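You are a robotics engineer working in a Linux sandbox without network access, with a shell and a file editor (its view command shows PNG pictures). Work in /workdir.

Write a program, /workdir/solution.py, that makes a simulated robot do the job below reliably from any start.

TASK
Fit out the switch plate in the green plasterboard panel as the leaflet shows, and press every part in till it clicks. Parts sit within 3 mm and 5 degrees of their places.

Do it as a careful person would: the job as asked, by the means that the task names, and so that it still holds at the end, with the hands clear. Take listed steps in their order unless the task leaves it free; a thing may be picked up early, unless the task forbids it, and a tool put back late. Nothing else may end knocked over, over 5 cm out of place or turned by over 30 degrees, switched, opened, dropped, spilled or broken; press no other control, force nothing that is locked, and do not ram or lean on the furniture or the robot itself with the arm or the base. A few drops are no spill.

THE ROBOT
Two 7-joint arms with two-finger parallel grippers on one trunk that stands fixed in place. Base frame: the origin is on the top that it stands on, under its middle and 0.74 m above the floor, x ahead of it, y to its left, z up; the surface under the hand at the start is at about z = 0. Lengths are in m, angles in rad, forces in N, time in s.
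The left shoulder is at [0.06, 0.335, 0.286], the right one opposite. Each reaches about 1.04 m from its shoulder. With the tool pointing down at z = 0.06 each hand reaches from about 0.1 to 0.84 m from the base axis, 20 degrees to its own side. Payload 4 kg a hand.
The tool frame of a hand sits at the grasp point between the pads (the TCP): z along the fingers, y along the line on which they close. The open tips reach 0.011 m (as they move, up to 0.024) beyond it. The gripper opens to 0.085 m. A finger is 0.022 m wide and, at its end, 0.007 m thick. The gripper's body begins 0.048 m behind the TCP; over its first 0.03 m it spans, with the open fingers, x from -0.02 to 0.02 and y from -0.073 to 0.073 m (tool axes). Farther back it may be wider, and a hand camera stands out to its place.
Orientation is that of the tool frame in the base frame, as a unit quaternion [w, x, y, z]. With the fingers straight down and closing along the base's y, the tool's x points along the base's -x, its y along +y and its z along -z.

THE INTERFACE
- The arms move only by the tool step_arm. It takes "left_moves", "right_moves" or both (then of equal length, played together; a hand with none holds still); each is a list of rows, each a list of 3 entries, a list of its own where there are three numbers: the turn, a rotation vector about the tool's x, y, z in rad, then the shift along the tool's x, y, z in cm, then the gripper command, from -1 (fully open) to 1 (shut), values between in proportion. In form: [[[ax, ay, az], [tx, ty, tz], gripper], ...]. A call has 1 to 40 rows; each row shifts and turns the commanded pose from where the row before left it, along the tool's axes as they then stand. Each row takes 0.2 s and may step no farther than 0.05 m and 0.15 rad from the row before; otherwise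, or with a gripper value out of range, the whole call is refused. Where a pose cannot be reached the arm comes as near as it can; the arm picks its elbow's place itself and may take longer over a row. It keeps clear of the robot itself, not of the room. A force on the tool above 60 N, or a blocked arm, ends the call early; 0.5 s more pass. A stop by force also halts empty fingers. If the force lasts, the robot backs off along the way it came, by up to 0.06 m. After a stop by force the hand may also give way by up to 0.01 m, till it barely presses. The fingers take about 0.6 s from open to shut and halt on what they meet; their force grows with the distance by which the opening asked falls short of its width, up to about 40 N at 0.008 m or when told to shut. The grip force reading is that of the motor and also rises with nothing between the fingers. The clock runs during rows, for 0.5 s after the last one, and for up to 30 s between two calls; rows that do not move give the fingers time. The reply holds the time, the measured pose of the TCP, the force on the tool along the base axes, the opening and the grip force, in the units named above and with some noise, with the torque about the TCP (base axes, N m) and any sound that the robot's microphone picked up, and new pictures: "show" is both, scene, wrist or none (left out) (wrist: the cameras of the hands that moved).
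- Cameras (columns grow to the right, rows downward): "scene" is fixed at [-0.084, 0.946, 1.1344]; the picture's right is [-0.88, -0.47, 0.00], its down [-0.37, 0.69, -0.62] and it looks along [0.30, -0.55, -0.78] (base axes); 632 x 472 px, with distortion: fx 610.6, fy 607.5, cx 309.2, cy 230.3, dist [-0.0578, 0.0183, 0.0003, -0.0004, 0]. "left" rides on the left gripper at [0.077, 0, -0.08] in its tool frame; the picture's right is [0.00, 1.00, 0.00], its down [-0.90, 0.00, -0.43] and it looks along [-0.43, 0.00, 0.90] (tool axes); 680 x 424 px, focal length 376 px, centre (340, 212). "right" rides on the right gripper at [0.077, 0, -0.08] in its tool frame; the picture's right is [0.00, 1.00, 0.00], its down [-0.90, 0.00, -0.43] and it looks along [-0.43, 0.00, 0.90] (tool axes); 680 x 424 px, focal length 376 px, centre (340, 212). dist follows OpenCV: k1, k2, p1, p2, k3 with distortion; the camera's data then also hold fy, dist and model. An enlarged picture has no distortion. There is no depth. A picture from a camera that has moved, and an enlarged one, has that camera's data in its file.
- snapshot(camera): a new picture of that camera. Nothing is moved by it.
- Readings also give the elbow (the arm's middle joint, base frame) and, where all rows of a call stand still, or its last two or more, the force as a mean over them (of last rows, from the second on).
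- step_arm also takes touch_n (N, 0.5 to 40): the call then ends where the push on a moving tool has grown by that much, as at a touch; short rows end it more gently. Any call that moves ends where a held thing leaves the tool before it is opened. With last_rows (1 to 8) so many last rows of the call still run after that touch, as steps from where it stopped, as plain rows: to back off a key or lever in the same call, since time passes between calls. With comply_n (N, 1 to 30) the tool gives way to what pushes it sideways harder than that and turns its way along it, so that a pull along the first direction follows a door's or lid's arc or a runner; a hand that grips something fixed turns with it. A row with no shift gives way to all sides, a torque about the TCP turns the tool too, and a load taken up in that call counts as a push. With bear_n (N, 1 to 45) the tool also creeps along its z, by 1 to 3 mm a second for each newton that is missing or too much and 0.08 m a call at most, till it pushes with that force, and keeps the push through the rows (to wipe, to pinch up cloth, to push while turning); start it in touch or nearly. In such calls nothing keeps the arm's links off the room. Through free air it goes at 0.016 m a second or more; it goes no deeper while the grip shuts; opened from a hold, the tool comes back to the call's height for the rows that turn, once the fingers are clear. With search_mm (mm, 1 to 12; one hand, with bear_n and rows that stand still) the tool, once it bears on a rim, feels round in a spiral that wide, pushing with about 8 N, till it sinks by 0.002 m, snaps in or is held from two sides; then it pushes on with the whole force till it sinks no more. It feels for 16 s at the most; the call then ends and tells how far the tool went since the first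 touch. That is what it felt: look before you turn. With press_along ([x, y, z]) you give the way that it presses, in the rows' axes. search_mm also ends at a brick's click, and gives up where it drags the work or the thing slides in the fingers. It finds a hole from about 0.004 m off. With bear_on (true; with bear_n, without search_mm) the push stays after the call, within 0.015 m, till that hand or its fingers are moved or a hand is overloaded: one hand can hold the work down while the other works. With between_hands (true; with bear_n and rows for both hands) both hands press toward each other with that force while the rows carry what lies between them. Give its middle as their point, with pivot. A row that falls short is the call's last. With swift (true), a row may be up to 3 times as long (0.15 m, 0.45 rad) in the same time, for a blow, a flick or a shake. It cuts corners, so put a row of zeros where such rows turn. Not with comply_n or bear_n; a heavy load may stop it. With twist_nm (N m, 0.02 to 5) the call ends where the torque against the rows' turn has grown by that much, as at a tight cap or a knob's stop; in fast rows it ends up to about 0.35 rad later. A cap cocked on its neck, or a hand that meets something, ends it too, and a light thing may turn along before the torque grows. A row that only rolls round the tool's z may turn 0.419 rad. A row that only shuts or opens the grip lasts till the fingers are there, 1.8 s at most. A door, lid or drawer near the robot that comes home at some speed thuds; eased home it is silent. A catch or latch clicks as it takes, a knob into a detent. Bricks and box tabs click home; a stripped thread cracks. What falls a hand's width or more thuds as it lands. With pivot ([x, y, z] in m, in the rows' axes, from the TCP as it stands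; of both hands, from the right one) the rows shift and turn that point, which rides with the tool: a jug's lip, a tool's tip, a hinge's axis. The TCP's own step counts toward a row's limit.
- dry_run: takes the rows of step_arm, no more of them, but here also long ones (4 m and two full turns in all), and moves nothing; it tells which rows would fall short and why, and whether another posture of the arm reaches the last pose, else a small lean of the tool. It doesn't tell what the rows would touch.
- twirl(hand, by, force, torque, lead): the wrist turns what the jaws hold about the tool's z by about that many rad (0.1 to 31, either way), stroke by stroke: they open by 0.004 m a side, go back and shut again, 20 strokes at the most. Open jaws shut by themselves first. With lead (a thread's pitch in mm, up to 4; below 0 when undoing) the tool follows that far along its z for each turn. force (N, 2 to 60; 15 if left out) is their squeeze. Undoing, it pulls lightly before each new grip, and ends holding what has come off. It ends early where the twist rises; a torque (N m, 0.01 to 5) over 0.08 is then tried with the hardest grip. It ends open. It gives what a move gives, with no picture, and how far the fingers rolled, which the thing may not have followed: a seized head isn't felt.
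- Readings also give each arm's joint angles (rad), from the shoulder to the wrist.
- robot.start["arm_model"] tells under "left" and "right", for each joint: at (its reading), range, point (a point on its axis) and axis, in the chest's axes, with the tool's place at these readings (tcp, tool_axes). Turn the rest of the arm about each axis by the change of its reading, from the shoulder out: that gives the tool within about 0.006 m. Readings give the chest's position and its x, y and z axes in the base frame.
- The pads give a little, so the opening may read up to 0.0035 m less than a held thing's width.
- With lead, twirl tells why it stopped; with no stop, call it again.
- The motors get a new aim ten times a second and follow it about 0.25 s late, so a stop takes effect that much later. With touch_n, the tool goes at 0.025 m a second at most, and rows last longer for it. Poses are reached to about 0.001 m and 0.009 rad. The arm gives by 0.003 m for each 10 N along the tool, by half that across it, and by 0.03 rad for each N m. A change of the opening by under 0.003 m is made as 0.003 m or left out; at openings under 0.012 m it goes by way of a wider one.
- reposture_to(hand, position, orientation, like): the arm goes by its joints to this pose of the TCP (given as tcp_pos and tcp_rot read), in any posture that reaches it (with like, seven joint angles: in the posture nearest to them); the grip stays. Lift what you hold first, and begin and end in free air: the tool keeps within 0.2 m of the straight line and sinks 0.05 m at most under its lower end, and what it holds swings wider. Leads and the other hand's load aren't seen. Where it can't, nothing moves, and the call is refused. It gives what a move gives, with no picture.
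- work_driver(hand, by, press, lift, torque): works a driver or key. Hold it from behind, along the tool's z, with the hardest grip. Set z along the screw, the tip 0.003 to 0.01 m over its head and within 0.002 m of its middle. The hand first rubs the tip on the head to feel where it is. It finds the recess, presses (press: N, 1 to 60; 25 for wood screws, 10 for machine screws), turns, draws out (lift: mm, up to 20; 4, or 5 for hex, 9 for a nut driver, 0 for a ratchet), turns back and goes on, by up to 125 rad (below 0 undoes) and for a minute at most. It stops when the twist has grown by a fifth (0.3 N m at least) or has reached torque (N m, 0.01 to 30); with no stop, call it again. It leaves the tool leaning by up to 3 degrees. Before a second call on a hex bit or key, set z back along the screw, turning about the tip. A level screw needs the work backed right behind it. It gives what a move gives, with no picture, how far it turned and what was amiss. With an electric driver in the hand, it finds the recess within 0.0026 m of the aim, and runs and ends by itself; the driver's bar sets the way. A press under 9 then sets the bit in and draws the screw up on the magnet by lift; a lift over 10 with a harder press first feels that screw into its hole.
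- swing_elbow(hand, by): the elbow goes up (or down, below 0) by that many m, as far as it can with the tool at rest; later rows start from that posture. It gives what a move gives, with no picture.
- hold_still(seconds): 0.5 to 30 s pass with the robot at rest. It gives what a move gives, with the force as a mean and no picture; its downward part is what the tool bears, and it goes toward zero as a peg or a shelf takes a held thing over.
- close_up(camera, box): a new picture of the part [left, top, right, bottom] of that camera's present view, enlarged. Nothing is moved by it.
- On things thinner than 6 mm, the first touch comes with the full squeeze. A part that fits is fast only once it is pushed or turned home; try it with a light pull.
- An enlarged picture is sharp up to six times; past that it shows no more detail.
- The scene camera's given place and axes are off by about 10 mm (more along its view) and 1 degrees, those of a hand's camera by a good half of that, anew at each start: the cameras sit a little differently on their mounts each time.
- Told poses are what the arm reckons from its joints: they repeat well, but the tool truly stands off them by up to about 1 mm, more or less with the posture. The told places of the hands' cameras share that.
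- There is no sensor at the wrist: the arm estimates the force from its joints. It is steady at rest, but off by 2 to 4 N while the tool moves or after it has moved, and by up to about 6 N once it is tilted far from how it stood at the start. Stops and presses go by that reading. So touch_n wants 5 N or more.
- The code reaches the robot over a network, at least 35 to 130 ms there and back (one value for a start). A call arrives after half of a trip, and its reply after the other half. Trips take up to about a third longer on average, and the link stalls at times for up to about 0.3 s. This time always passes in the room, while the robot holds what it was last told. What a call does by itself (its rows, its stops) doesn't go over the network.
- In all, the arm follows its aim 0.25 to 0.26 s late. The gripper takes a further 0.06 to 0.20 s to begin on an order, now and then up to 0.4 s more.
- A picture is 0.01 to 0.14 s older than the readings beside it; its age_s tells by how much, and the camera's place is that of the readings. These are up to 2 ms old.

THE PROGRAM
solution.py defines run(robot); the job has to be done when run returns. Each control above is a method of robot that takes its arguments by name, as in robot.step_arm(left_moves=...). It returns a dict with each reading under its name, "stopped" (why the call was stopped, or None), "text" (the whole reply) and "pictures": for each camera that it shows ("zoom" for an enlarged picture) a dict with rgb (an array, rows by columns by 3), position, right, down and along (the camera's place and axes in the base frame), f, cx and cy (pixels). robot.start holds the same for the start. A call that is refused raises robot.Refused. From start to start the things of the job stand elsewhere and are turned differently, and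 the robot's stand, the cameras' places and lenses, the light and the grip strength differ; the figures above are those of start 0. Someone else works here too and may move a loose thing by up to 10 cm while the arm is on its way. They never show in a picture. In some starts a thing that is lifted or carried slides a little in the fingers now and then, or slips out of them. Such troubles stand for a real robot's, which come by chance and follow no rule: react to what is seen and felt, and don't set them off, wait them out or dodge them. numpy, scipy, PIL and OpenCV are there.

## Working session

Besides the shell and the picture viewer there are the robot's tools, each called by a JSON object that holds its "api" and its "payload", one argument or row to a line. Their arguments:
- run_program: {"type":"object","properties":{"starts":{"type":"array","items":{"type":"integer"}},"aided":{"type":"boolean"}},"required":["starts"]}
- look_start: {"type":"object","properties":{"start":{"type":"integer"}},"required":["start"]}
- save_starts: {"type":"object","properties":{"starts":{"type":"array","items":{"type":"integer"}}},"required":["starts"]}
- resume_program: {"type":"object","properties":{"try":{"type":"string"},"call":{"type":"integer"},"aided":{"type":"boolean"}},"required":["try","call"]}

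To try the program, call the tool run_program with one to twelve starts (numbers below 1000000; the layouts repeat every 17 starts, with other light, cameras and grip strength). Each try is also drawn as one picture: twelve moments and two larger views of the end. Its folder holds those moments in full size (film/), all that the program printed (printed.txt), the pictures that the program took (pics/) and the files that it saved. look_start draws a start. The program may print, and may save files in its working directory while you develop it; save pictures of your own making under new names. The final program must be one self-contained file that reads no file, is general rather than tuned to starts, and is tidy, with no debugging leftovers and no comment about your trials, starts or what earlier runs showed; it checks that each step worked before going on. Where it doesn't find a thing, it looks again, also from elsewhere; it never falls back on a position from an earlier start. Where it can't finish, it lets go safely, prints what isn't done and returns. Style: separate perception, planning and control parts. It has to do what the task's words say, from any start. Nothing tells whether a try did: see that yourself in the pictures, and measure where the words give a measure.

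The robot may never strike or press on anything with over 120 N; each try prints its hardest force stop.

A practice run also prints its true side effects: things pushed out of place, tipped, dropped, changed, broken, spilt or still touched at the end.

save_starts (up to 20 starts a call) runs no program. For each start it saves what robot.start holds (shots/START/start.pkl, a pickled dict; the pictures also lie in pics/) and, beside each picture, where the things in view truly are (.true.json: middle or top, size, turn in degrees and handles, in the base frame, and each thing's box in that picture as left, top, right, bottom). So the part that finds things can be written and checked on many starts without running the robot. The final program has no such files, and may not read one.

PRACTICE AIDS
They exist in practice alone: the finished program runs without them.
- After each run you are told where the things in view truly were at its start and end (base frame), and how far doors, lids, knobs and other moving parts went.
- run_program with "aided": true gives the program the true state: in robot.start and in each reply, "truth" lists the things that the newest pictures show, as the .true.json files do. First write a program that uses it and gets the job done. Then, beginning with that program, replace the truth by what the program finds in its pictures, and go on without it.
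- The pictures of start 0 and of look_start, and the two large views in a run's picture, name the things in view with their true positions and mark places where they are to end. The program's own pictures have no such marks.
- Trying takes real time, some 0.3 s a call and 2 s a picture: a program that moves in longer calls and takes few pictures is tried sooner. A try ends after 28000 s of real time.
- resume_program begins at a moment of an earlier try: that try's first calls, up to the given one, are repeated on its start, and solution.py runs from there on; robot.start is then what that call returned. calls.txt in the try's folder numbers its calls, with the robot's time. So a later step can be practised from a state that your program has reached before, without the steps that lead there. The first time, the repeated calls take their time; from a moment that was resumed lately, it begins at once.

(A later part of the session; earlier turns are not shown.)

```bash
cd /workdir && wc -l src/*.py && cat build.py && cat src/dev.py && cat src/g_job.py
```

```text
   104 src/a_geometry.py
   282 src/b_shapes.py
   202 src/c1_edges.py
   122 src/c2_colours.py
   210 src/c3_search.py
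   133 src/d1_kinematics.py
   402 src/d2_grasps.py
    65 src/dev.py
   177 src/e_control.py
   180 src/f_looking.py
   282 src/g_job.py
  2159 total
import sys,glob,os
# build.py OUT [dev] [extra files...]
out=sys.argv[1]; rest=sys.argv[2:]
parts=sorted(f for f in glob.glob('/workdir/src/*.py') if not f.endswith('dev.py'))
text=''.join(open(f).read() for f in parts)
if 'dev' in rest:
    text+=open('/workdir/src/dev.py').read(); rest.remove('dev')
for f in rest: text+='\n'+open(f).read()
open(out,'w').write(text)


import pickle, time, os
_N = [0]
def log(*a):
    print(*[np.round(x, 4).tolist() if isinstance(x, np.ndarray) else round(float(x), 4) if isinstance(x, (float, np.floating)) else x for x in a], file=open('log.txt','a'))
def keep(view, picture, arm):
    _N[0] += 1
    d = {k: v for k, v in picture.items() if k != 'rgb'}
    d.update(aim=arm.aim, hand=arm.name, opening=arm.opening(), mount_error=arm.eye.mount_error, cast=arm.eye.cast, tag=TAG[0],
             reading={k: v for k, v in arm.reply.items() if k not in ('pictures', 'text', 'arm_model', 'truth')}, truth=TRUTH[0],
             png=cv2.imencode('.png', picture['rgb'][:, :, ::-1])[1].tobytes())
    view.number = _N[0]
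    pickle.dump(d, open(f'p{_N[0]:03d}.pkl', 'wb'))
    return view
TAG = ['']
def show(T):
    return f'p{np.round(T[:3,3]/MM,1)} yaw {np.degrees(yaw_of(T)):.1f} z{np.round(np.degrees(T[:2,2]),1)}{T[2,2]:+.2f}'
_es = edge_support
def edge_support(shape, T, views, hiders=Boxes(), **k):
    for v in views:
        if hasattr(v, 'number') and not v.outline_only:
            im = np.clip(v.image[:, :, ::-1], 0, 255).astype(np.uint8).copy(); m = Matches(shape, T, v, 0.5, hiders)
            if m.count:
                for u, w in zip(m.pixels, m.weight): cv2.circle(im, tuple(int(x) for x in u * 16), 16, (0, 255, 0) if w > 0.3 else (255, 0, 255), -1, cv2.LINE_AA, 4)
            cv2.imwrite(f'o{v.number:03d}.jpg', im)
    return _es(shape, T, views, hiders, **k)
CALLS = [0]; TRUTH = [None]
RESUME = None
class _Counted:
    def __init__(self, robot): self._r = robot; self.start = robot.start; self.Refused = robot.Refused
    def __getattr__(self, name):
        f = getattr(self._r, name)
        def g(**k):
            CALLS[0] += 1
            r = f(**k); TRUTH[0] = r.get('truth') or TRUTH[0]
            if r.get('stopped') and 'changed by' not in r['stopped'] or r.get('heard'): log('    call', CALLS[0], name, r.get('time_s'), (r.get('stopped') or '')[:70], r.get('heard') or '')
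            return r
        return g
def _state(cell):
    s = cell.scene
    return dict(call=CALLS[0], eyes={k: (a.eye.mount_error, a.eye.cast, a.calibrated, a.width) for k, a in cell.arms.items()}, panel=s.panel, leaflet=s.leaflet, boards=s.boards,
                loose=[(p.kind, p.pose, p.times_moved) for p in s.loose], unknown=s.unknown, steps=s.steps_done, order=s.steps, active=cell.active.side)
_fn = Fitter.fit_next
def _fit_next(self, *a, **k):
    global RESUME
    cell, s = self.cell, self.scene
    if RESUME is not None:
        st, RESUME = pickle.loads(RESUME), None
        CALLS[0] = st['call']
        for j, arm in cell.arms.items(): arm.eye.mount_error, arm.eye.cast, arm.calibrated, arm.width = st['eyes'][j]
        s.panel, s.leaflet, s.boards, s.unknown, s.steps_done = st['panel'], st['leaflet'], st['boards'], st['unknown'], st['steps']
        s.steps = st.get('order', s.steps); s.loose = [Part(kind, T) for kind, T, _ in st['loose']]; cell.surveys = 1
        arm = cell.use(st.get('active', 1)); cell.record = (arm, s.panel, cell.view_plate(arm))
    elif cell.surveys:
        pickle.dump(_state(cell), open(f'state{s.steps_done:02d}_{CALLS[0]:04d}.pk', 'wb'))
    return _fn(self, *a, **k)
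Fitter.fit_next = _fit_next
_run = run
def run(robot):
    t = time.process_time()
    try: _run(_Counted(robot))
    except Exception:
        import traceback; log(traceback.format_exc()); raise
    log('cpu', time.process_time() - t, 'calls', CALLS[0], 'pictures', _N[0])


# ======================================================================================
# Control: picking, placing and pressing
# ======================================================================================

SEATING_FORCE, FIRM_FORCE, HARDEST_FORCE = 10, 30, 52
MOST_SETBACKS = 12      # in one step


class Fitter:
    """Takes the parts one by one to their seats."""

    def __init__(self, cell):
        self.cell, self.scene = cell, cell.scene
        self.transfer = None        # the pick and place under way
        self.vain_presses = 0       # presses of the next part that gave no click
        self.unclicked = []

    def clicked(self):
        """Whether the next part has snapped in and not popped out again."""
        return self.cell.sounds[-1:] == ["snap"]

    def measure(self, arm, part):
        """Measure a loose part anew with the camera of the arm that is to take it."""
        TAG[0] = "measure"
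        kind, surroundings = part.kind, self.scene.surroundings(part)
        if kind in FRAMES:
            views = self.cell.look_round(arm, part.middle(), 0.30)
            guesses = [(kind, part.pose @ turn("x", roll)) for roll in (-0.1, 0.1)]
        else:
            views = self.cell.look_round(arm, part.middle(), 0.22, 0.10)
            guesses = guess_poses([kind], part.middle(), views, surroundings)
        readings = identify([(kind, part.pose), *guesses], views, surroundings)
        if not readings:
            log("not measured", kind, views[0].number)
            self.scene.loose.remove(part)
            raise Setback(f"the {kind} is no longer where it was")
        log("measured", kind, views[0].number, round(readings[kind][0]), show(readings[kind][1]), round(np.linalg.norm(apply(readings[kind][1], part.shape.middle) - part.middle()) / MM, 1))
        part.pose = readings[kind][1]

    def measure_held(self, arm):
        """Find how the part lies between the fingers, where it may have slid or swung."""
        held = arm.held
        TAG[0] = "held"
        view = arm.picture(apply(arm.aim @ held.pose, held.shape.middle), 2.4 * held.shape.radius + 0.01, of_held=True)
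        support, T = fit_held(held.shape, held.pose, held.grip_width, view)
        change = T @ inv(held.pose)
        log("held", view.number, support, "turn", np.round(np.degrees(rotvec(change[:3, :3])), 1), "shift", np.round((T - held.pose)[:3, 3] / MM, 2))
        if support > 0.35:
            held.pose = T
        return support > 0.35

    def measure_plate(self, arm, hiders=Boxes()):
        TAG[0] = "plate"
        view, plate, panel = arm.picture(), self.scene.plate(), self.scene.panel
        T = fit(plate, panel, [view], COARSE + FINE, (1e-4, 1e-4, 1.0, 0.05, 0.05, 0.001), hiders)
        support = edge_support(plate, T, [view], hiders)
        log("plate", view.number, support, np.round((inv(panel) @ T)[:3, 3] / MM, 2), np.degrees(wrap(yaw_of(T) - yaw_of(panel))))
        if support < 0.45:
            raise Setback("the panel is no longer where it was")
        self.scene.panel = T

    def pick(self, arm, part, transfer):
        """Grip the part and lift it clear."""
        scene, grasp, source = self.scene, transfer.grasp, transfer.source
        tool = source @ grasp.poses
        arm.width = float(grasp.openings)
        arm.travel(tool @ shift(z=-0.04), scene.obstacles())
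        TAG[0] = "hover"
        view, hiders = arm.picture(part.middle(), 2.6 * min(part.shape.radius, 0.06)), scene.surroundings(part).hiders
        seen = fit(part.shape, source, [view], FINE, (0.01, 0.01, 0.01, MM, MM, 0.3 * MM), hiders)
        support = edge_support(part.shape, seen, [view], hiders)
        log("hover", view.number, support, np.round((seen - source)[:3, 3] / MM, 1), "lean", round(np.degrees(lean_of(tool))), "w", grasp.widths, grasp.rooms)
        if support < 0.4:
            scene.loose.remove(part)
            raise Setback(f"the {part.kind} is no longer where it was")
        blocked = arm.follow(line_path(arm.aim, tool, 0.01), touch_n=9) and apart(arm.measured(), tool)[0] > 2 * MM
        if not blocked:
            arm.set_width(0.0)
        rough = transfer.purpose == "free"
        if blocked or (arm.opening() < 6 * MM if rough else abs(arm.opening() - grasp.widths + 0.5 * MM) > 2.5 * MM):
            log("  failed grip", bool(blocked), arm.opening(), (inv(tool) @ arm.measured())[:3, 3] / MM)
            scene.failed_grips.append(tool)
            arm.let_go(float(grasp.openings))
            raise Setback(f"the fingers got no hold of the {part.kind}")
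        scene.loose.remove(part)
        self.transfer, arm.held = transfer, Part(part.kind, inv(arm.measured()) @ source, arm.opening())
        arm.held.times_moved = part.times_moved
        arm.line(raised(arm.aim, 0.02), step=0.01)
        if not rough and not self.measure_held(arm):
            raise Setback(f"the {part.kind} lies badly in the fingers")

    def set_down(self, arm, goal):
        """Lower the held part till it touches at the goal, and leave it there."""
        held = arm.held
        arm.travel(raised(goal, 0.02) @ inv(held.pose), self.scene.obstacles())
        seen = self.transfer.purpose != "free" and self.measure_held(arm)
        tool = goal @ inv(held.pose)
        arm.line(raised(tool, 0.006 if seen else 0.02))
        arm.feel_along(raised(tool, -0.004 - PANEL_TOP * (goal[2, 3] > PANEL_TOP)), force=5)
        log("  set down", np.round((arm.measured() - tool)[:3, 3] / MM, 1))
        arm.let_go(float(self.transfer.grasp.openings))
        part = Part(held.kind, goal)
        part.times_moved = held.times_moved + 1
        self.scene.loose.append(part)
        return part

    def line_up(self, arm, spin, aside):
        """Bring the held part close over its seat, measuring part and plate on the way down."""
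        scene, held = self.scene, arm.held
        hover = hover_height(held.shape, scene.seat() @ spin, scene.obstacles())
        frame = held.kind in FRAMES
        arm.travel(raised(scene.seat() @ spin, 0.08 if frame else hover + 0.02) @ inv(held.pose), scene.obstacles())
        self.measure_plate(arm)
        arm.line(raised(scene.seat() @ spin, hover) @ inv(held.pose))
        if not self.measure_held(arm):
            raise Setback(f"the {held.kind} lies badly in the fingers")
        if not frame:
            self.measure_plate(arm)
        for _ in range(2):
            arm.line(raised(scene.seat() @ aside @ spin, hover) @ inv(held.pose))

    def insert(self, arm, goal):
        """Put the held part on its seat, ready to be pressed home, and leave it there."""
        scene, held = self.scene, arm.held
        spin, aside, limit = inv(scene.seat()) @ goal, scene.room_beside_seat(), rest_height(held.kind)

        def height():
            return (inv(scene.seat()) @ arm.measured() @ held.pose)[2, 3]

        for _ in range(3):
            self.line_up(arm, spin, aside)
            tool, beside = (scene.seat() @ offset @ spin @ inv(held.pose) for offset in (np.eye(4), aside))
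            arm.feel_along(raised(beside, 0.007), raised(tool, 0.007), raised(tool, -0.002))
            log("  touch", np.round((inv(scene.seat()) @ arm.measured() @ held.pose)[:3, 3] / MM, 2), arm.load())
            arm.push(SEATING_FORCE, tool[2, 3] - MM)
            log("  pushed", np.round((inv(scene.seat()) @ arm.measured() @ held.pose)[:3, 3] / MM, 2), arm.load())
            if height() > limit and not self.clicked():
                arm.feel_for_hole()
                log("  SEARCHED", np.round((inv(scene.seat()) @ arm.measured() @ held.pose)[:3, 3] / MM, 2), arm.load(), arm.reply["text"][:200])
            if height() < limit + 2.5 * MM or self.clicked():
                part = Part(held.kind, raised(scene.seat() @ spin, max(height(), 0)))
                scene.loose.append(part)
                arm.let_go(held.grip_width + 6 * MM)
                return part
            arm.ease()
            arm.line(raised(arm.aim, 0.02), step=0.01)
            self.measure_held(arm)
        scene.failed_grips.append(self.transfer.source @ self.transfer.grasp.poses)
        raise Setback(f"the {held.kind} does not go into its seat")

    def press(self, part):
        """Press the part home with the fingertips, till it clicks."""
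        scene, sounds = self.scene, self.cell.sounds
        side, contact = plan_press(scene, self.cell.active.side, self.cell.active.aim)
        arm = self.cell.use(side)
        arm.width = PRESS_OPENINGS.get(part.kind, 0.0)
        arm.travel(raised(scene.seat() @ contact, 0.035), scene.obstacles())
        self.measure_plate(arm, part.boxes())
        tool, heard = scene.seat() @ contact, len(sounds)
        arm.line(raised(tool, 0.03))
        arm.feel_along(raised(tool, 0.008), raised(tool, -0.004))
        proud = arm.measured()[2, 3] - tool[2, 3]
        in_place = -2.5 * MM < proud < rest_height(part.kind) + 4.5 * MM
        if in_place:
            arm.push(FIRM_FORCE if self.clicked() else HARDEST_FORCE, tool[2, 3] - 3 * MM, lambda: len(sounds) > heard and self.clicked())
        log("  press", arm.name, "from", round(proud / MM, 1), "to", round((arm.measured() - tool)[2, 3] / MM, 1), "load", round(arm.load()), sounds)
        arm.ease()
        arm.line(raised(tool, 0.035), step=0.015)
        if not in_place:
            part.misplaced = True
            raise Setback(f"the {part.kind} does not lie right on its seat")

    def confirm(self, part):
        """See that the part sits in its place, and count its step as done."""
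        scene, arm = self.scene, self.cell.active
        TAG[0] = "check"
        views, plate = self.cell.view_plate(arm), scene.plate()
        scene.panel = fit(plate, scene.panel, views, COARSE + FINE, ON_TABLE, part.boxes())
        seat, hiders = scene.seat(), plate.boxes.at(scene.panel)
        T = fit(part.shape, seat, views, COARSE[2:] + FINE, (0.03, 0.03, 0.05, 0.01, 0.01, 0.002), hiders)
        support = edge_support(part.shape, T, views, hiders)
        log("CHECK", part.kind, views[0].number, support, show(inv(seat) @ T))
        if support < 0.3 or apart(T, seat)[0] > 3 * MM:
            raise Setback(f"the {part.kind} is not seen in its place")
        if not self.clicked():
            self.unclicked.append(part.kind)
        scene.loose.remove(part)
        scene.steps_done += 1
        scene.failed_grips, self.vain_presses = [], 0
        self.cell.sounds.clear()
        self.cell.record = (arm, scene.panel, views)

    def bring_to_seat(self, part):
        """Carry the part to its seat, regripping it on the table as often as that takes."""
        scene = self.scene
        for _ in range(7):
            on_panel = part.middle()[2] > PANEL_TOP - 0.015
            arm = self.cell.active if on_panel else self.cell.use(self.next_move(part).side)
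            self.measure(arm, part)
            if scene.on_seat(part) and (self.clicked() or part.kind in NARROW_MODULES or not part.misplaced):
                return part
            transfer = self.next_move(part)
            arm = self.cell.use(transfer.side)
            log("plan", arm.name, transfer.purpose, transfer.cost, show(transfer.goal))
            self.pick(arm, part, transfer)
            if transfer.purpose == "seat":
                return self.insert(arm, transfer.goal)
            part = self.set_down(arm, transfer.goal)
        raise Setback(f"the {part.kind} cannot be brought into a pose for fitting")

    def next_move(self, part):
        transfer = plan_next_move(self.scene, part)
        if transfer is None:
            self.scene.loose.remove(part)
            raise Setback(f"no way to take the {part.kind}")
        return transfer

    def fit_next(self):
        """Do the next step of the leaflet."""
        scene = self.scene
        kind = scene.to_fit()[0]
        log("==== STEP", scene.steps_done, kind, self.cell.active.reply["time_s"])
        self.cell.search(kind)
        part = min(scene.parts(kind), key=lambda part: (part.middle()[2] < PANEL_TOP - 0.015, tilt_of(part.pose)))
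        part = self.bring_to_seat(part)
        self.press(part)
        if not self.clicked():
            self.vain_presses += 1
            if self.vain_presses < 4:
                part.misplaced = self.vain_presses > 1
                scene.try_twin_seat()
                raise Setback(f"the {kind} did not click")
        self.confirm(part)

    def free_hands(self):
        """Put back what a hand still holds, and bring both hands up."""
        for arm in self.cell.arms.values():
            if arm.held:
                arm.rise(min(arm.aim[2, 3] + 0.02, 0.2))
                self.set_down(arm, self.transfer.source)
            arm.rise(0.15)

    def recover(self, setbacks):
        """Get ready for another attempt; the more setbacks there were, the more is looked at again."""
        self.free_hands()
        if self.cell.surveys == 0 or setbacks % 3 == 0:
            self.cell.survey()
        else:
            self.cell.search_panel(self.cell.active)

    def withdraw(self):
        """Leave the work with both hands empty and clear of it."""
        with contextlib.suppress(Setback):
            self.free_hands()
        for arm in self.cell.arms.values():
            with contextlib.suppress(Setback):
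                if arm.held:
                    arm.feel_along(raised(arm.aim, -arm.aim[2, 3]))
                    arm.let_go(arm.opening() + 0.01)
                arm.width = FULL_OPENING
                self.cell.park(arm)


def run(robot):
    fitter = Fitter(Workcell(robot))
    scene, setbacks = fitter.scene, 0
    while scene.to_fit() and setbacks < MOST_SETBACKS:
        try:
            if setbacks:
                fitter.recover(setbacks)
            fitter.fit_next()
            setbacks = 0
        except Setback as setback:
            setbacks += 1
            print(f"Setback: {setback}.")
            log("SETBACK", setback, fitter.cell.active.reply["time_s"], show(fitter.cell.active.aim))
    fitter.withdraw()
    if fitter.unclicked:
        print("In place, but no click was heard:", ", ".join(fitter.unclicked))
    print("Not fitted: " + ", ".join(scene.to_fit()) if scene.to_fit() else "All parts are fitted.")
```

```bash
cd /workdir && cat src/a_geometry.py src/b_shapes.py
```

```text
"""Fit out the switch plate in the plasterboard panel, in the order of the leaflet.

The file has five parts: geometry, the shapes of the parts, perception, planning and control.
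Poses are 4 x 4 matrices in the base frame; lengths are in m unless a table says mm.
"""
import collections
import contextlib
import copy
import functools
import itertools
import re

import cv2
import numpy as np
from scipy.optimize import least_squares, linear_sum_assignment
from scipy.sparse import csr_matrix
from scipy.spatial.transform import Rotation

# ======================================================================================
# Geometry
# ======================================================================================

MM = 1e-3
UP = np.array([0.0, 0.0, 1.0])


def unit(v):
    return v / np.maximum(np.linalg.norm(v, axis=-1, keepdims=True), 1e-12)


def dot(a, b):
    return (a * b).sum(-1)


def wrap(angle):
    return (angle + np.pi) % (2 * np.pi) - np.pi


def rot(vector):
    return Rotation.from_rotvec(vector).as_matrix()


def rotvec(matrix):
    return Rotation.from_matrix(matrix).as_rotvec()


def pose(R=np.eye(3), p=(0.0, 0.0, 0.0)):
    R, p = np.asarray(R), np.asarray(p)
    T = np.zeros(np.broadcast_shapes(R.shape[:-2], p.shape[:-1]) + (4, 4))
    T[..., :3, :3], T[..., :3, 3], T[..., 3, 3] = R, p, 1.0
    return T


def shift(x=0.0, y=0.0, z=0.0):
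    return pose(p=np.stack(np.broadcast_arrays(x, y, z), -1))


def turn(axis, angle):
    angle = np.asarray(angle, float)
    vectors = angle.reshape(-1, 1) * np.eye(3)["xyz".index(axis)]
    return pose(rot(vectors).reshape(angle.shape + (3, 3)))


def inv(T):
    R = np.swapaxes(T[..., :3, :3], -1, -2)
    return pose(R, -(R @ T[..., :3, 3:])[..., 0])


def apply(T, points):
    """Points (n, 3) or one point carried by one pose or by a stack of poses."""
    points = np.asarray(points, float)
    moved = np.atleast_2d(points) @ np.swapaxes(T[..., :3, :3], -1, -2) + T[..., None, :3, 3]
    return moved[..., 0, :] if points.ndim == 1 else moved


def nudge(T, step):
    """The pose after a small turn and shift (six numbers) in its own axes."""
    return T @ pose(rot(step[:3]), step[3:6])


def raised(T, height):
    return shift(z=height) @ T


def yaw_of(T):
    return np.arctan2(T[..., 1, 0], T[..., 0, 0])


def tilt_of(T):
    return np.arccos(np.clip(T[..., 2, 2], -1, 1))


def apart(A, B):
    """Distance and angle between two poses."""
    cosine = ((A[..., :3, :3] * B[..., :3, :3]).sum((-1, -2)) - 1) / 2
    return np.linalg.norm(A[..., :3, 3] - B[..., :3, 3], axis=-1), np.arccos(np.clip(cosine, -1, 1))


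def grid(*axes):
    """Every combination of the values, as one flat array for each axis."""
    return [a.ravel() for a in np.meshgrid(*axes, indexing="ij")]


FINGERS_DOWN = turn("x", np.pi)


# ======================================================================================
# Shapes (all sizes here in mm)
# ======================================================================================

OUTLINE, MARK = 0, 1    # kinds of edge: MARK edges tell look-alike parts and poses apart


def rectangle(width, length, x=0.0, y=0.0):
    return np.array([[-width, -length], [width, -length], [width, length], [-width, length]]) / 2 + [x, y]


def circle(diameter, x=0.0, y=0.0, corners=24):
    angles = np.arange(corners) * 2 * np.pi / corners
    return np.c_[np.cos(angles), np.sin(angles)] * diameter / 2 * (1 + 3.2 / corners ** 2) + [x, y]


class Boxes:
    """A set of oriented boxes: poses (n, 4, 4) and half sizes (n, 3), in m."""

    def __init__(self, poses=np.zeros((0, 4, 4)), halves=np.zeros((0, 3))):
        self.poses, self.halves = poses, halves

    @classmethod
    def spanning(cls, *spans):
        """Boxes given as (x0, x1, y0, y1, z0, z1) in mm."""
        spans = np.array(spans, float).reshape(-1, 3, 2) * MM
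        return cls(pose(p=spans.mean(2)), np.abs(spans[..., 1] - spans[..., 0]) / 2)

    def at(self, T):
        return Boxes(T @ self.poses, self.halves)

    def __add__(self, other):
        return Boxes(np.concatenate([self.poses, other.poses]), np.concatenate([self.halves, other.halves]))

    def corners(self):
        signs = np.array(list(itertools.product((-1, 1), repeat=3)))
        return apply(self.poses, signs * self.halves[:, None])


def box_gaps(A, half_a, B, half_b):
    """Gap between pairs of boxes by separating axes; below 0 where they overlap."""
    axes_a, axes_b = np.swapaxes(A[:, :3, :3], 1, 2), np.swapaxes(B[:, :3, :3], 1, 2)
    crossed = np.cross(axes_a[:, :, None], axes_b[:, None]).reshape(-1, 9, 3)
    crossed = np.where(np.linalg.norm(crossed, axis=2, keepdims=True) < 1e-4, axes_a[:, :1], unit(crossed))
    axes = np.concatenate([axes_a, axes_b, crossed], 1)
    between = np.abs(axes @ (A - B)[:, :3, 3:])
    extent = np.abs(axes @ A[:, :3, :3]) @ half_a[..., None] + np.abs(axes @ B[:, :3, :3]) @ half_b[..., None]
    return (between - extent)[..., 0].max(1)


def clearance(body, poses, obstacles, enough=0.03):
    """The least gap between a set of boxes, put at each of the poses, and the obstacles."""
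    result = np.full(len(poses), enough)
    if not len(poses) or not len(obstacles.poses):
        return result
    placed = poses[:, None] @ body.poses
    local = apply(inv(obstacles.poses), placed[..., :3, 3].reshape(-1, 3))
    outside = np.linalg.norm(np.maximum(np.abs(local) - obstacles.halves[:, None], 0), axis=2)
    near = outside.reshape(-1, *placed.shape[:2]) < np.linalg.norm(body.halves, axis=1) + enough
    other, case, own = np.nonzero(near)
    for k in range(0, len(case), 20000):
        o, c, w = other[k:k + 20000], case[k:k + 20000], own[k:k + 20000]
        np.minimum.at(result, c, box_gaps(placed[c, w], body.halves[w], obstacles.poses[o], obstacles.halves[o]))
    return result


class Shape:
    """A rigid thing: convex solids that hide, boxes that collide, and points along its edges."""

    def __init__(self, spacing=1.5):
        self.spacing = spacing
        self.solids, self.boxes = [], Boxes()
        self.well = (0.0, 0.0)      # radius and top of a round recess that can be looked into
        self._samples = []

    def solid(self, outline, z0, z1):
        along = unit(np.roll(outline, -1, 0) - outline)
        sides = np.c_[along[:, 1], -along[:, 0], np.zeros(len(along))]
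        offsets = np.r_[dot(sides[:, :2], outline), z1, -z0]
        corners = np.vstack([np.c_[outline, np.full(len(outline), z)] for z in (z0, z1)])
        self.solids.append((np.vstack([sides, UP, -UP]), offsets * MM, corners * MM))
        low, high = outline.min(0), outline.max(0)
        self.boxes += Boxes.spanning(low[0], high[0], low[1], high[1], z0, z1)
        return self

    def edge(self, a, b, face1, face2, fillet=0.0, trim=0.8, limb=False, tag=OUTLINE):
        """A straight edge between two faces; a limb edge shows only where it is on the outline."""
        length = np.linalg.norm(b - a)
        trim = min(trim, length / 2)
        count = max(1, int((length - 2 * trim) / self.spacing))
        along = (b - a) / length
        for k in range(count):
            point = a + along * (trim + (length - 2 * trim) * (k + 0.5) / count)
            self._samples.append(np.r_[point * MM, along, face1, face2, fillet * MM, limb, tag])

    def rim(self, outline, z, facing=1, wall=1, fillet=0.0, tag=OUTLINE):
        """A level ring of edges. wall: 1 round a solid, -1 round a hole, 0 for a printed line."""
        top = UP * facing
        for a, b in zip(outline, np.roll(outline, -1, 0)):
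            along = unit(b - a)
            side = np.array([along[1], -along[0], 0.0]) * wall if wall else top
            self.edge(np.r_[a, z], np.r_[b, z], top, side, fillet, 0.8 * (len(outline) == 4), tag=tag)
        return self

    def prism(self, outline, z0, z1, fillet=0.4, tag=OUTLINE):
        self.solid(outline, z0, z1).rim(outline, z1, 1, 1, fillet, tag).rim(outline, z0, -1, 1, fillet, tag)
        sides, curved = self.solids[-1][0][:-2], len(outline) > 4
        for k, corner in enumerate(outline):
            self.edge(np.r_[corner, z0], np.r_[corner, z1], sides[k - 1], sides[k],
                      0.0 if curved else fillet, limb=curved, tag=tag)
        return self

    def end_marks(self, outline, y):
        """A line printed on both end faces; the outline is given in x and z."""
        for sign in (-1, 1):
            face = np.array([0.0, sign, 0.0])
            for a, b in zip(outline, np.roll(outline, -1, 0)):
                self.edge(np.array([a[0], sign * y, a[1]]), np.array([b[0], sign * y, b[1]]),
                          face, face, trim=0.0, tag=MARK)
        return self

    def add(self, other, offset):
        """Take in the solids and edges of another shape, shifted by an offset in m."""
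        self.solids += [(normals, offsets + normals @ offset, corners + offset) for normals, offsets, corners in other.solids]
        self.boxes += other.boxes.at(shift(*offset))
        self._samples += [np.r_[sample[:3] + offset, sample[3:]] for sample in other._samples]
        return self

    def finished(self):
        table = np.array(self._samples)
        self.points, self.tangents, self.face1, self.face2 = (table[:, k:k + 3] for k in (0, 3, 6, 9))
        self.fillets, self.limbs, self.tags = table[:, 12], table[:, 13] > 0, table[:, 14]
        self.corners = np.vstack([corners for _, _, corners in self.solids])
        self.middle = (self.corners.min(0) + self.corners.max(0)) / 2
        self.radius = np.linalg.norm(self.corners - self.middle, axis=1).max()
        self.round = all(len(offsets) > 6 for _, offsets, _ in self.solids)
        return self


PANEL_TOP = 60 * MM
BOARD_TOP, BOARD_HALF = 9 * MM, np.array([160, 120]) * MM
WINDOWS = (-106.5, -35.5, 35.5, 106.5)      # along the panel, which has its red stripe at -y
HALF_WINDOW = 11.3


def panel_shape():
    shape = Shape(4).solid(rectangle(330, 170), -60, 0)
    shape.rim(rectangle(330, 170), 0, fillet=0.3)
    return shape.rim(rectangle(119.6, 11.7, 0, -70), 0, wall=0, tag=MARK).finished()


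def board_shape():
    return Shape(6).solid(rectangle(320, 240), -9, 0).rim(rectangle(320, 240), 0, fillet=0.5).finished()


def leaflet_shape():
    """The strip behind the leaflet's foot, which lies along y; its boxes hold the leaning sheet and its stand."""
    shape = Shape(6).solid(rectangle(60, 420, 30), 0, 1).rim(rectangle(60, 420, 30), 0).finished()
    shape.boxes = Boxes.spanning((-2, 120, -214, 214, 0, 290), (70, 400, -250, 250, 0, 330)).at(turn("y", 0.35))
    return shape


def frame_shape(length, width, thickness, window, depth):
    """A plate with four windows; z = 0 is its top."""
    shape = Shape(3)
    outline, rail = rectangle(length, width), (width - window) / 2
    shape.rim(outline, 0, 1, 1, 0.3).rim(outline, -thickness, -1, 1, 0.3)
    for sign in (-1, 1):
        shape.solid(rectangle(length, rail, 0, sign * (width - rail) / 2), -thickness, 0)
    limits = [-length / 2] + [x + sign * window / 2 for x in WINDOWS for sign in (-1, 1)] + [length / 2]
    for x0, x1 in zip(limits[::2], limits[1::2]):
        shape.solid(rectangle(x1 - x0, window, (x0 + x1) / 2), -thickness, 0)
    for x in WINDOWS:
        shape.rim(rectangle(window, window, x), 0, wall=-1)
    for sign in (-1, 1) if depth > thickness else ():
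        shape.solid(rectangle(264, 27 - window / 2, 0, sign * (27 + window / 2) / 2), -depth, -thickness)
    return shape.finished()


def module_body(width):
    """The part of a module below its flange; z = 0 is the underside of the flange."""
    shape = Shape().prism(rectangle(width - 3.4, 40), -25, 0, 0.8)
    for z in (-8.0, -17.0):
        shape.end_marks(circle(4.7, 0, z, 10), 20.2)
    return shape


def module_shape(width):
    return module_body(width).prism(rectangle(width, 44.6), 0, 7, 0.3).prism(rectangle(width - 6, 38.6), 7, 11, 0.7)


def cover_shape(width, height=9.0):
    shape = Shape().prism(rectangle(width, 44.6), 0, height)
    return shape.rim(rectangle(width - 5, 39.6), 0, -1, -1, tag=MARK)


def socket_shape():
    shape = module_body(44.6).prism(rectangle(44.6, 44.6), 0, 16).rim(circle(38.4, corners=40), 16, wall=-1)
    shape.well = (19.2 * MM, 16 * MM)
    for x in (-9.5, 9.5):
        shape.rim(circle(5.3, x, corners=10), 1, wall=0, tag=MARK)
    return shape.finished()


SHAPES = {
    "panel": panel_shape(),
    "board": board_shape(),
    "leaflet": leaflet_shape(),
    "support frame": frame_shape(286, 60, 5, 45.4, 11),
    "front frame": frame_shape(296, 80, 13, 46.4, 13),
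    "socket": socket_shape(),
    "switch": module_shape(22).rim(rectangle(8, 18), 11, wall=0).finished(),
    "aerial module": module_shape(22).prism(circle(9.6), 11, 17.5, 0).finished(),
    "data module": module_shape(22).prism(rectangle(13.4, 16), 11, 16, 0.2).finished(),
    "dimmer": module_shape(44.6).prism(circle(6, corners=12), 11, 25, 0.5).finished(),
    "rocker": cover_shape(22, 8.5).solid(rectangle(20.2, 43), 8.5, 9.7).rim(rectangle(20.2, 43), 9.7).finished(),
    "round-hole cover": cover_shape(22).rim(circle(10.8), 9, wall=-1, tag=MARK).finished(),
    "square-hole cover": cover_shape(22).rim(rectangle(14.5, 17.2), 9, wall=-1, tag=MARK).finished(),
    "dimmer cover": cover_shape(44.6).rim(circle(8, corners=16), 9, wall=-1).finished(),
    "knob": Shape().prism(circle(30.2, corners=48), 0, 15.3, 0.7).rim(circle(6.5, corners=12), 0, -1, -1, tag=MARK).finished(),
    "dust stopper": Shape().prism(circle(36.8, corners=48), 0, 11, 0).prism(circle(15.8), 11, 27, 2.2).finished(),
}

FRAMES = ("support frame", "front frame")
SMALL_PARTS = tuple(SHAPES)[5:]

# The leaflet's steps: each part with its seat, along the panel and above the panel's top.
STEPS = [(kind, (x * MM, 0.0, z * MM)) for kind, x, z in (
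    ("support frame", 0, 5),
    ("socket", WINDOWS[0], 0.3), ("switch", WINDOWS[1] - HALF_WINDOW, 0.3), ("switch", WINDOWS[1] + HALF_WINDOW, 0.3),
    ("aerial module", WINDOWS[2] - HALF_WINDOW, 0.3), ("data module", WINDOWS[2] + HALF_WINDOW, 0.3),
    ("dimmer", WINDOWS[3], 0.3),
    ("rocker", WINDOWS[1] + HALF_WINDOW, 7.0), ("rocker", WINDOWS[1] - HALF_WINDOW, 7.0),
    ("round-hole cover", WINDOWS[2] - HALF_WINDOW, 7.3), ("square-hole cover", WINDOWS[2] + HALF_WINDOW, 7.3),
    ("dimmer cover", WINDOWS[3], 7.3),
    ("front frame", 0, 13),
    ("dust stopper", WINDOWS[0], 1.3), ("knob", WINDOWS[3], 17.6))]
NARROW_MODULES = ("switch", "aerial module", "data module")      # they stand proud in the frame till pressed
SUNK_MODULES = (*NARROW_MODULES, "dimmer")                       # too deep in the frame to be held there
PANEL_BLOCKS = Boxes.spanning((-165, 165, -85, -28.3, -60, 0), (-165, 165, 28.3, 85, -60, 0), (-165, -133.3, -29, 29, -60, 0),
                              (133.3, 165, -29, 29, -60, 0), (-134, 134, -29, 29, -60, -35))      # the panel round its box


@functools.cache
def plate_shape(steps):
    """The panel with the parts of these steps on it."""
    shape = Shape(3).add(SHAPES["panel"], np.zeros(3)).rim(rectangle(266.5, 56.5), 0, wall=-1)
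    for kind, seat in steps:
        shape.add(SHAPES[kind], np.array(seat))
    return shape.finished()


# The gripper: how far the finger tips reach beyond the TCP at each opening.
OPENINGS = np.array([0, 8.8, 17.2, 25.2, 34.4, 42.4, 51.2, 59.2, 68.4, 76.4, 85.2]) * MM
TIP_REACH = np.array([23.8, 24.3, 24.2, 23.9, 23.2, 22.3, 20.8, 19.1, 16.8, 14.2, 10.8]) * MM
FULL_OPENING = OPENINGS[-1]
FINGER_WIDTH = 22 * MM
_LOOK = unit(np.array([-0.43, 0.0, 0.9028]))
CAMERA_MOUNT = pose(np.c_[[0, 1, 0], [-_LOOK[2], 0, _LOOK[0]], _LOOK], [0.077, 0, -0.08])
HAND_BODY = Boxes.spanning((-20, 20, -73, 73, -78, -45), (-40, 40, -45, 45, -145, -75),
                           (-48, 48, -48, 48, -360, -145), (20, 105, -40, 40, -130, -68))


def tip_reach(opening):
    return float(np.interp(opening, OPENINGS, TIP_REACH))


def finger_boxes(inner, outer=None, grow=0.0):
    """The room, in the tool frame, that the fingers sweep between two openings."""
    outer = inner if outer is None else outer
    a, b, tip = inner / 2 / MM - grow, outer / 2 / MM + grow, tip_reach(inner) / MM + grow
    spans = []
    for sign in (-1, 1):
        for half, thick, z0, z1 in ((11, 7.5, -40, 0), (11, 15.5, -42, -7), (14, 35, -65, -36)):
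            spans.append((-half - grow, half + grow, sign * a, sign * (b + thick), tip + z0, tip + z1))
    return Boxes.spanning(*spans)


def hand_boxes(inner, outer=None):
    return finger_boxes(inner, outer) + HAND_BODY
```

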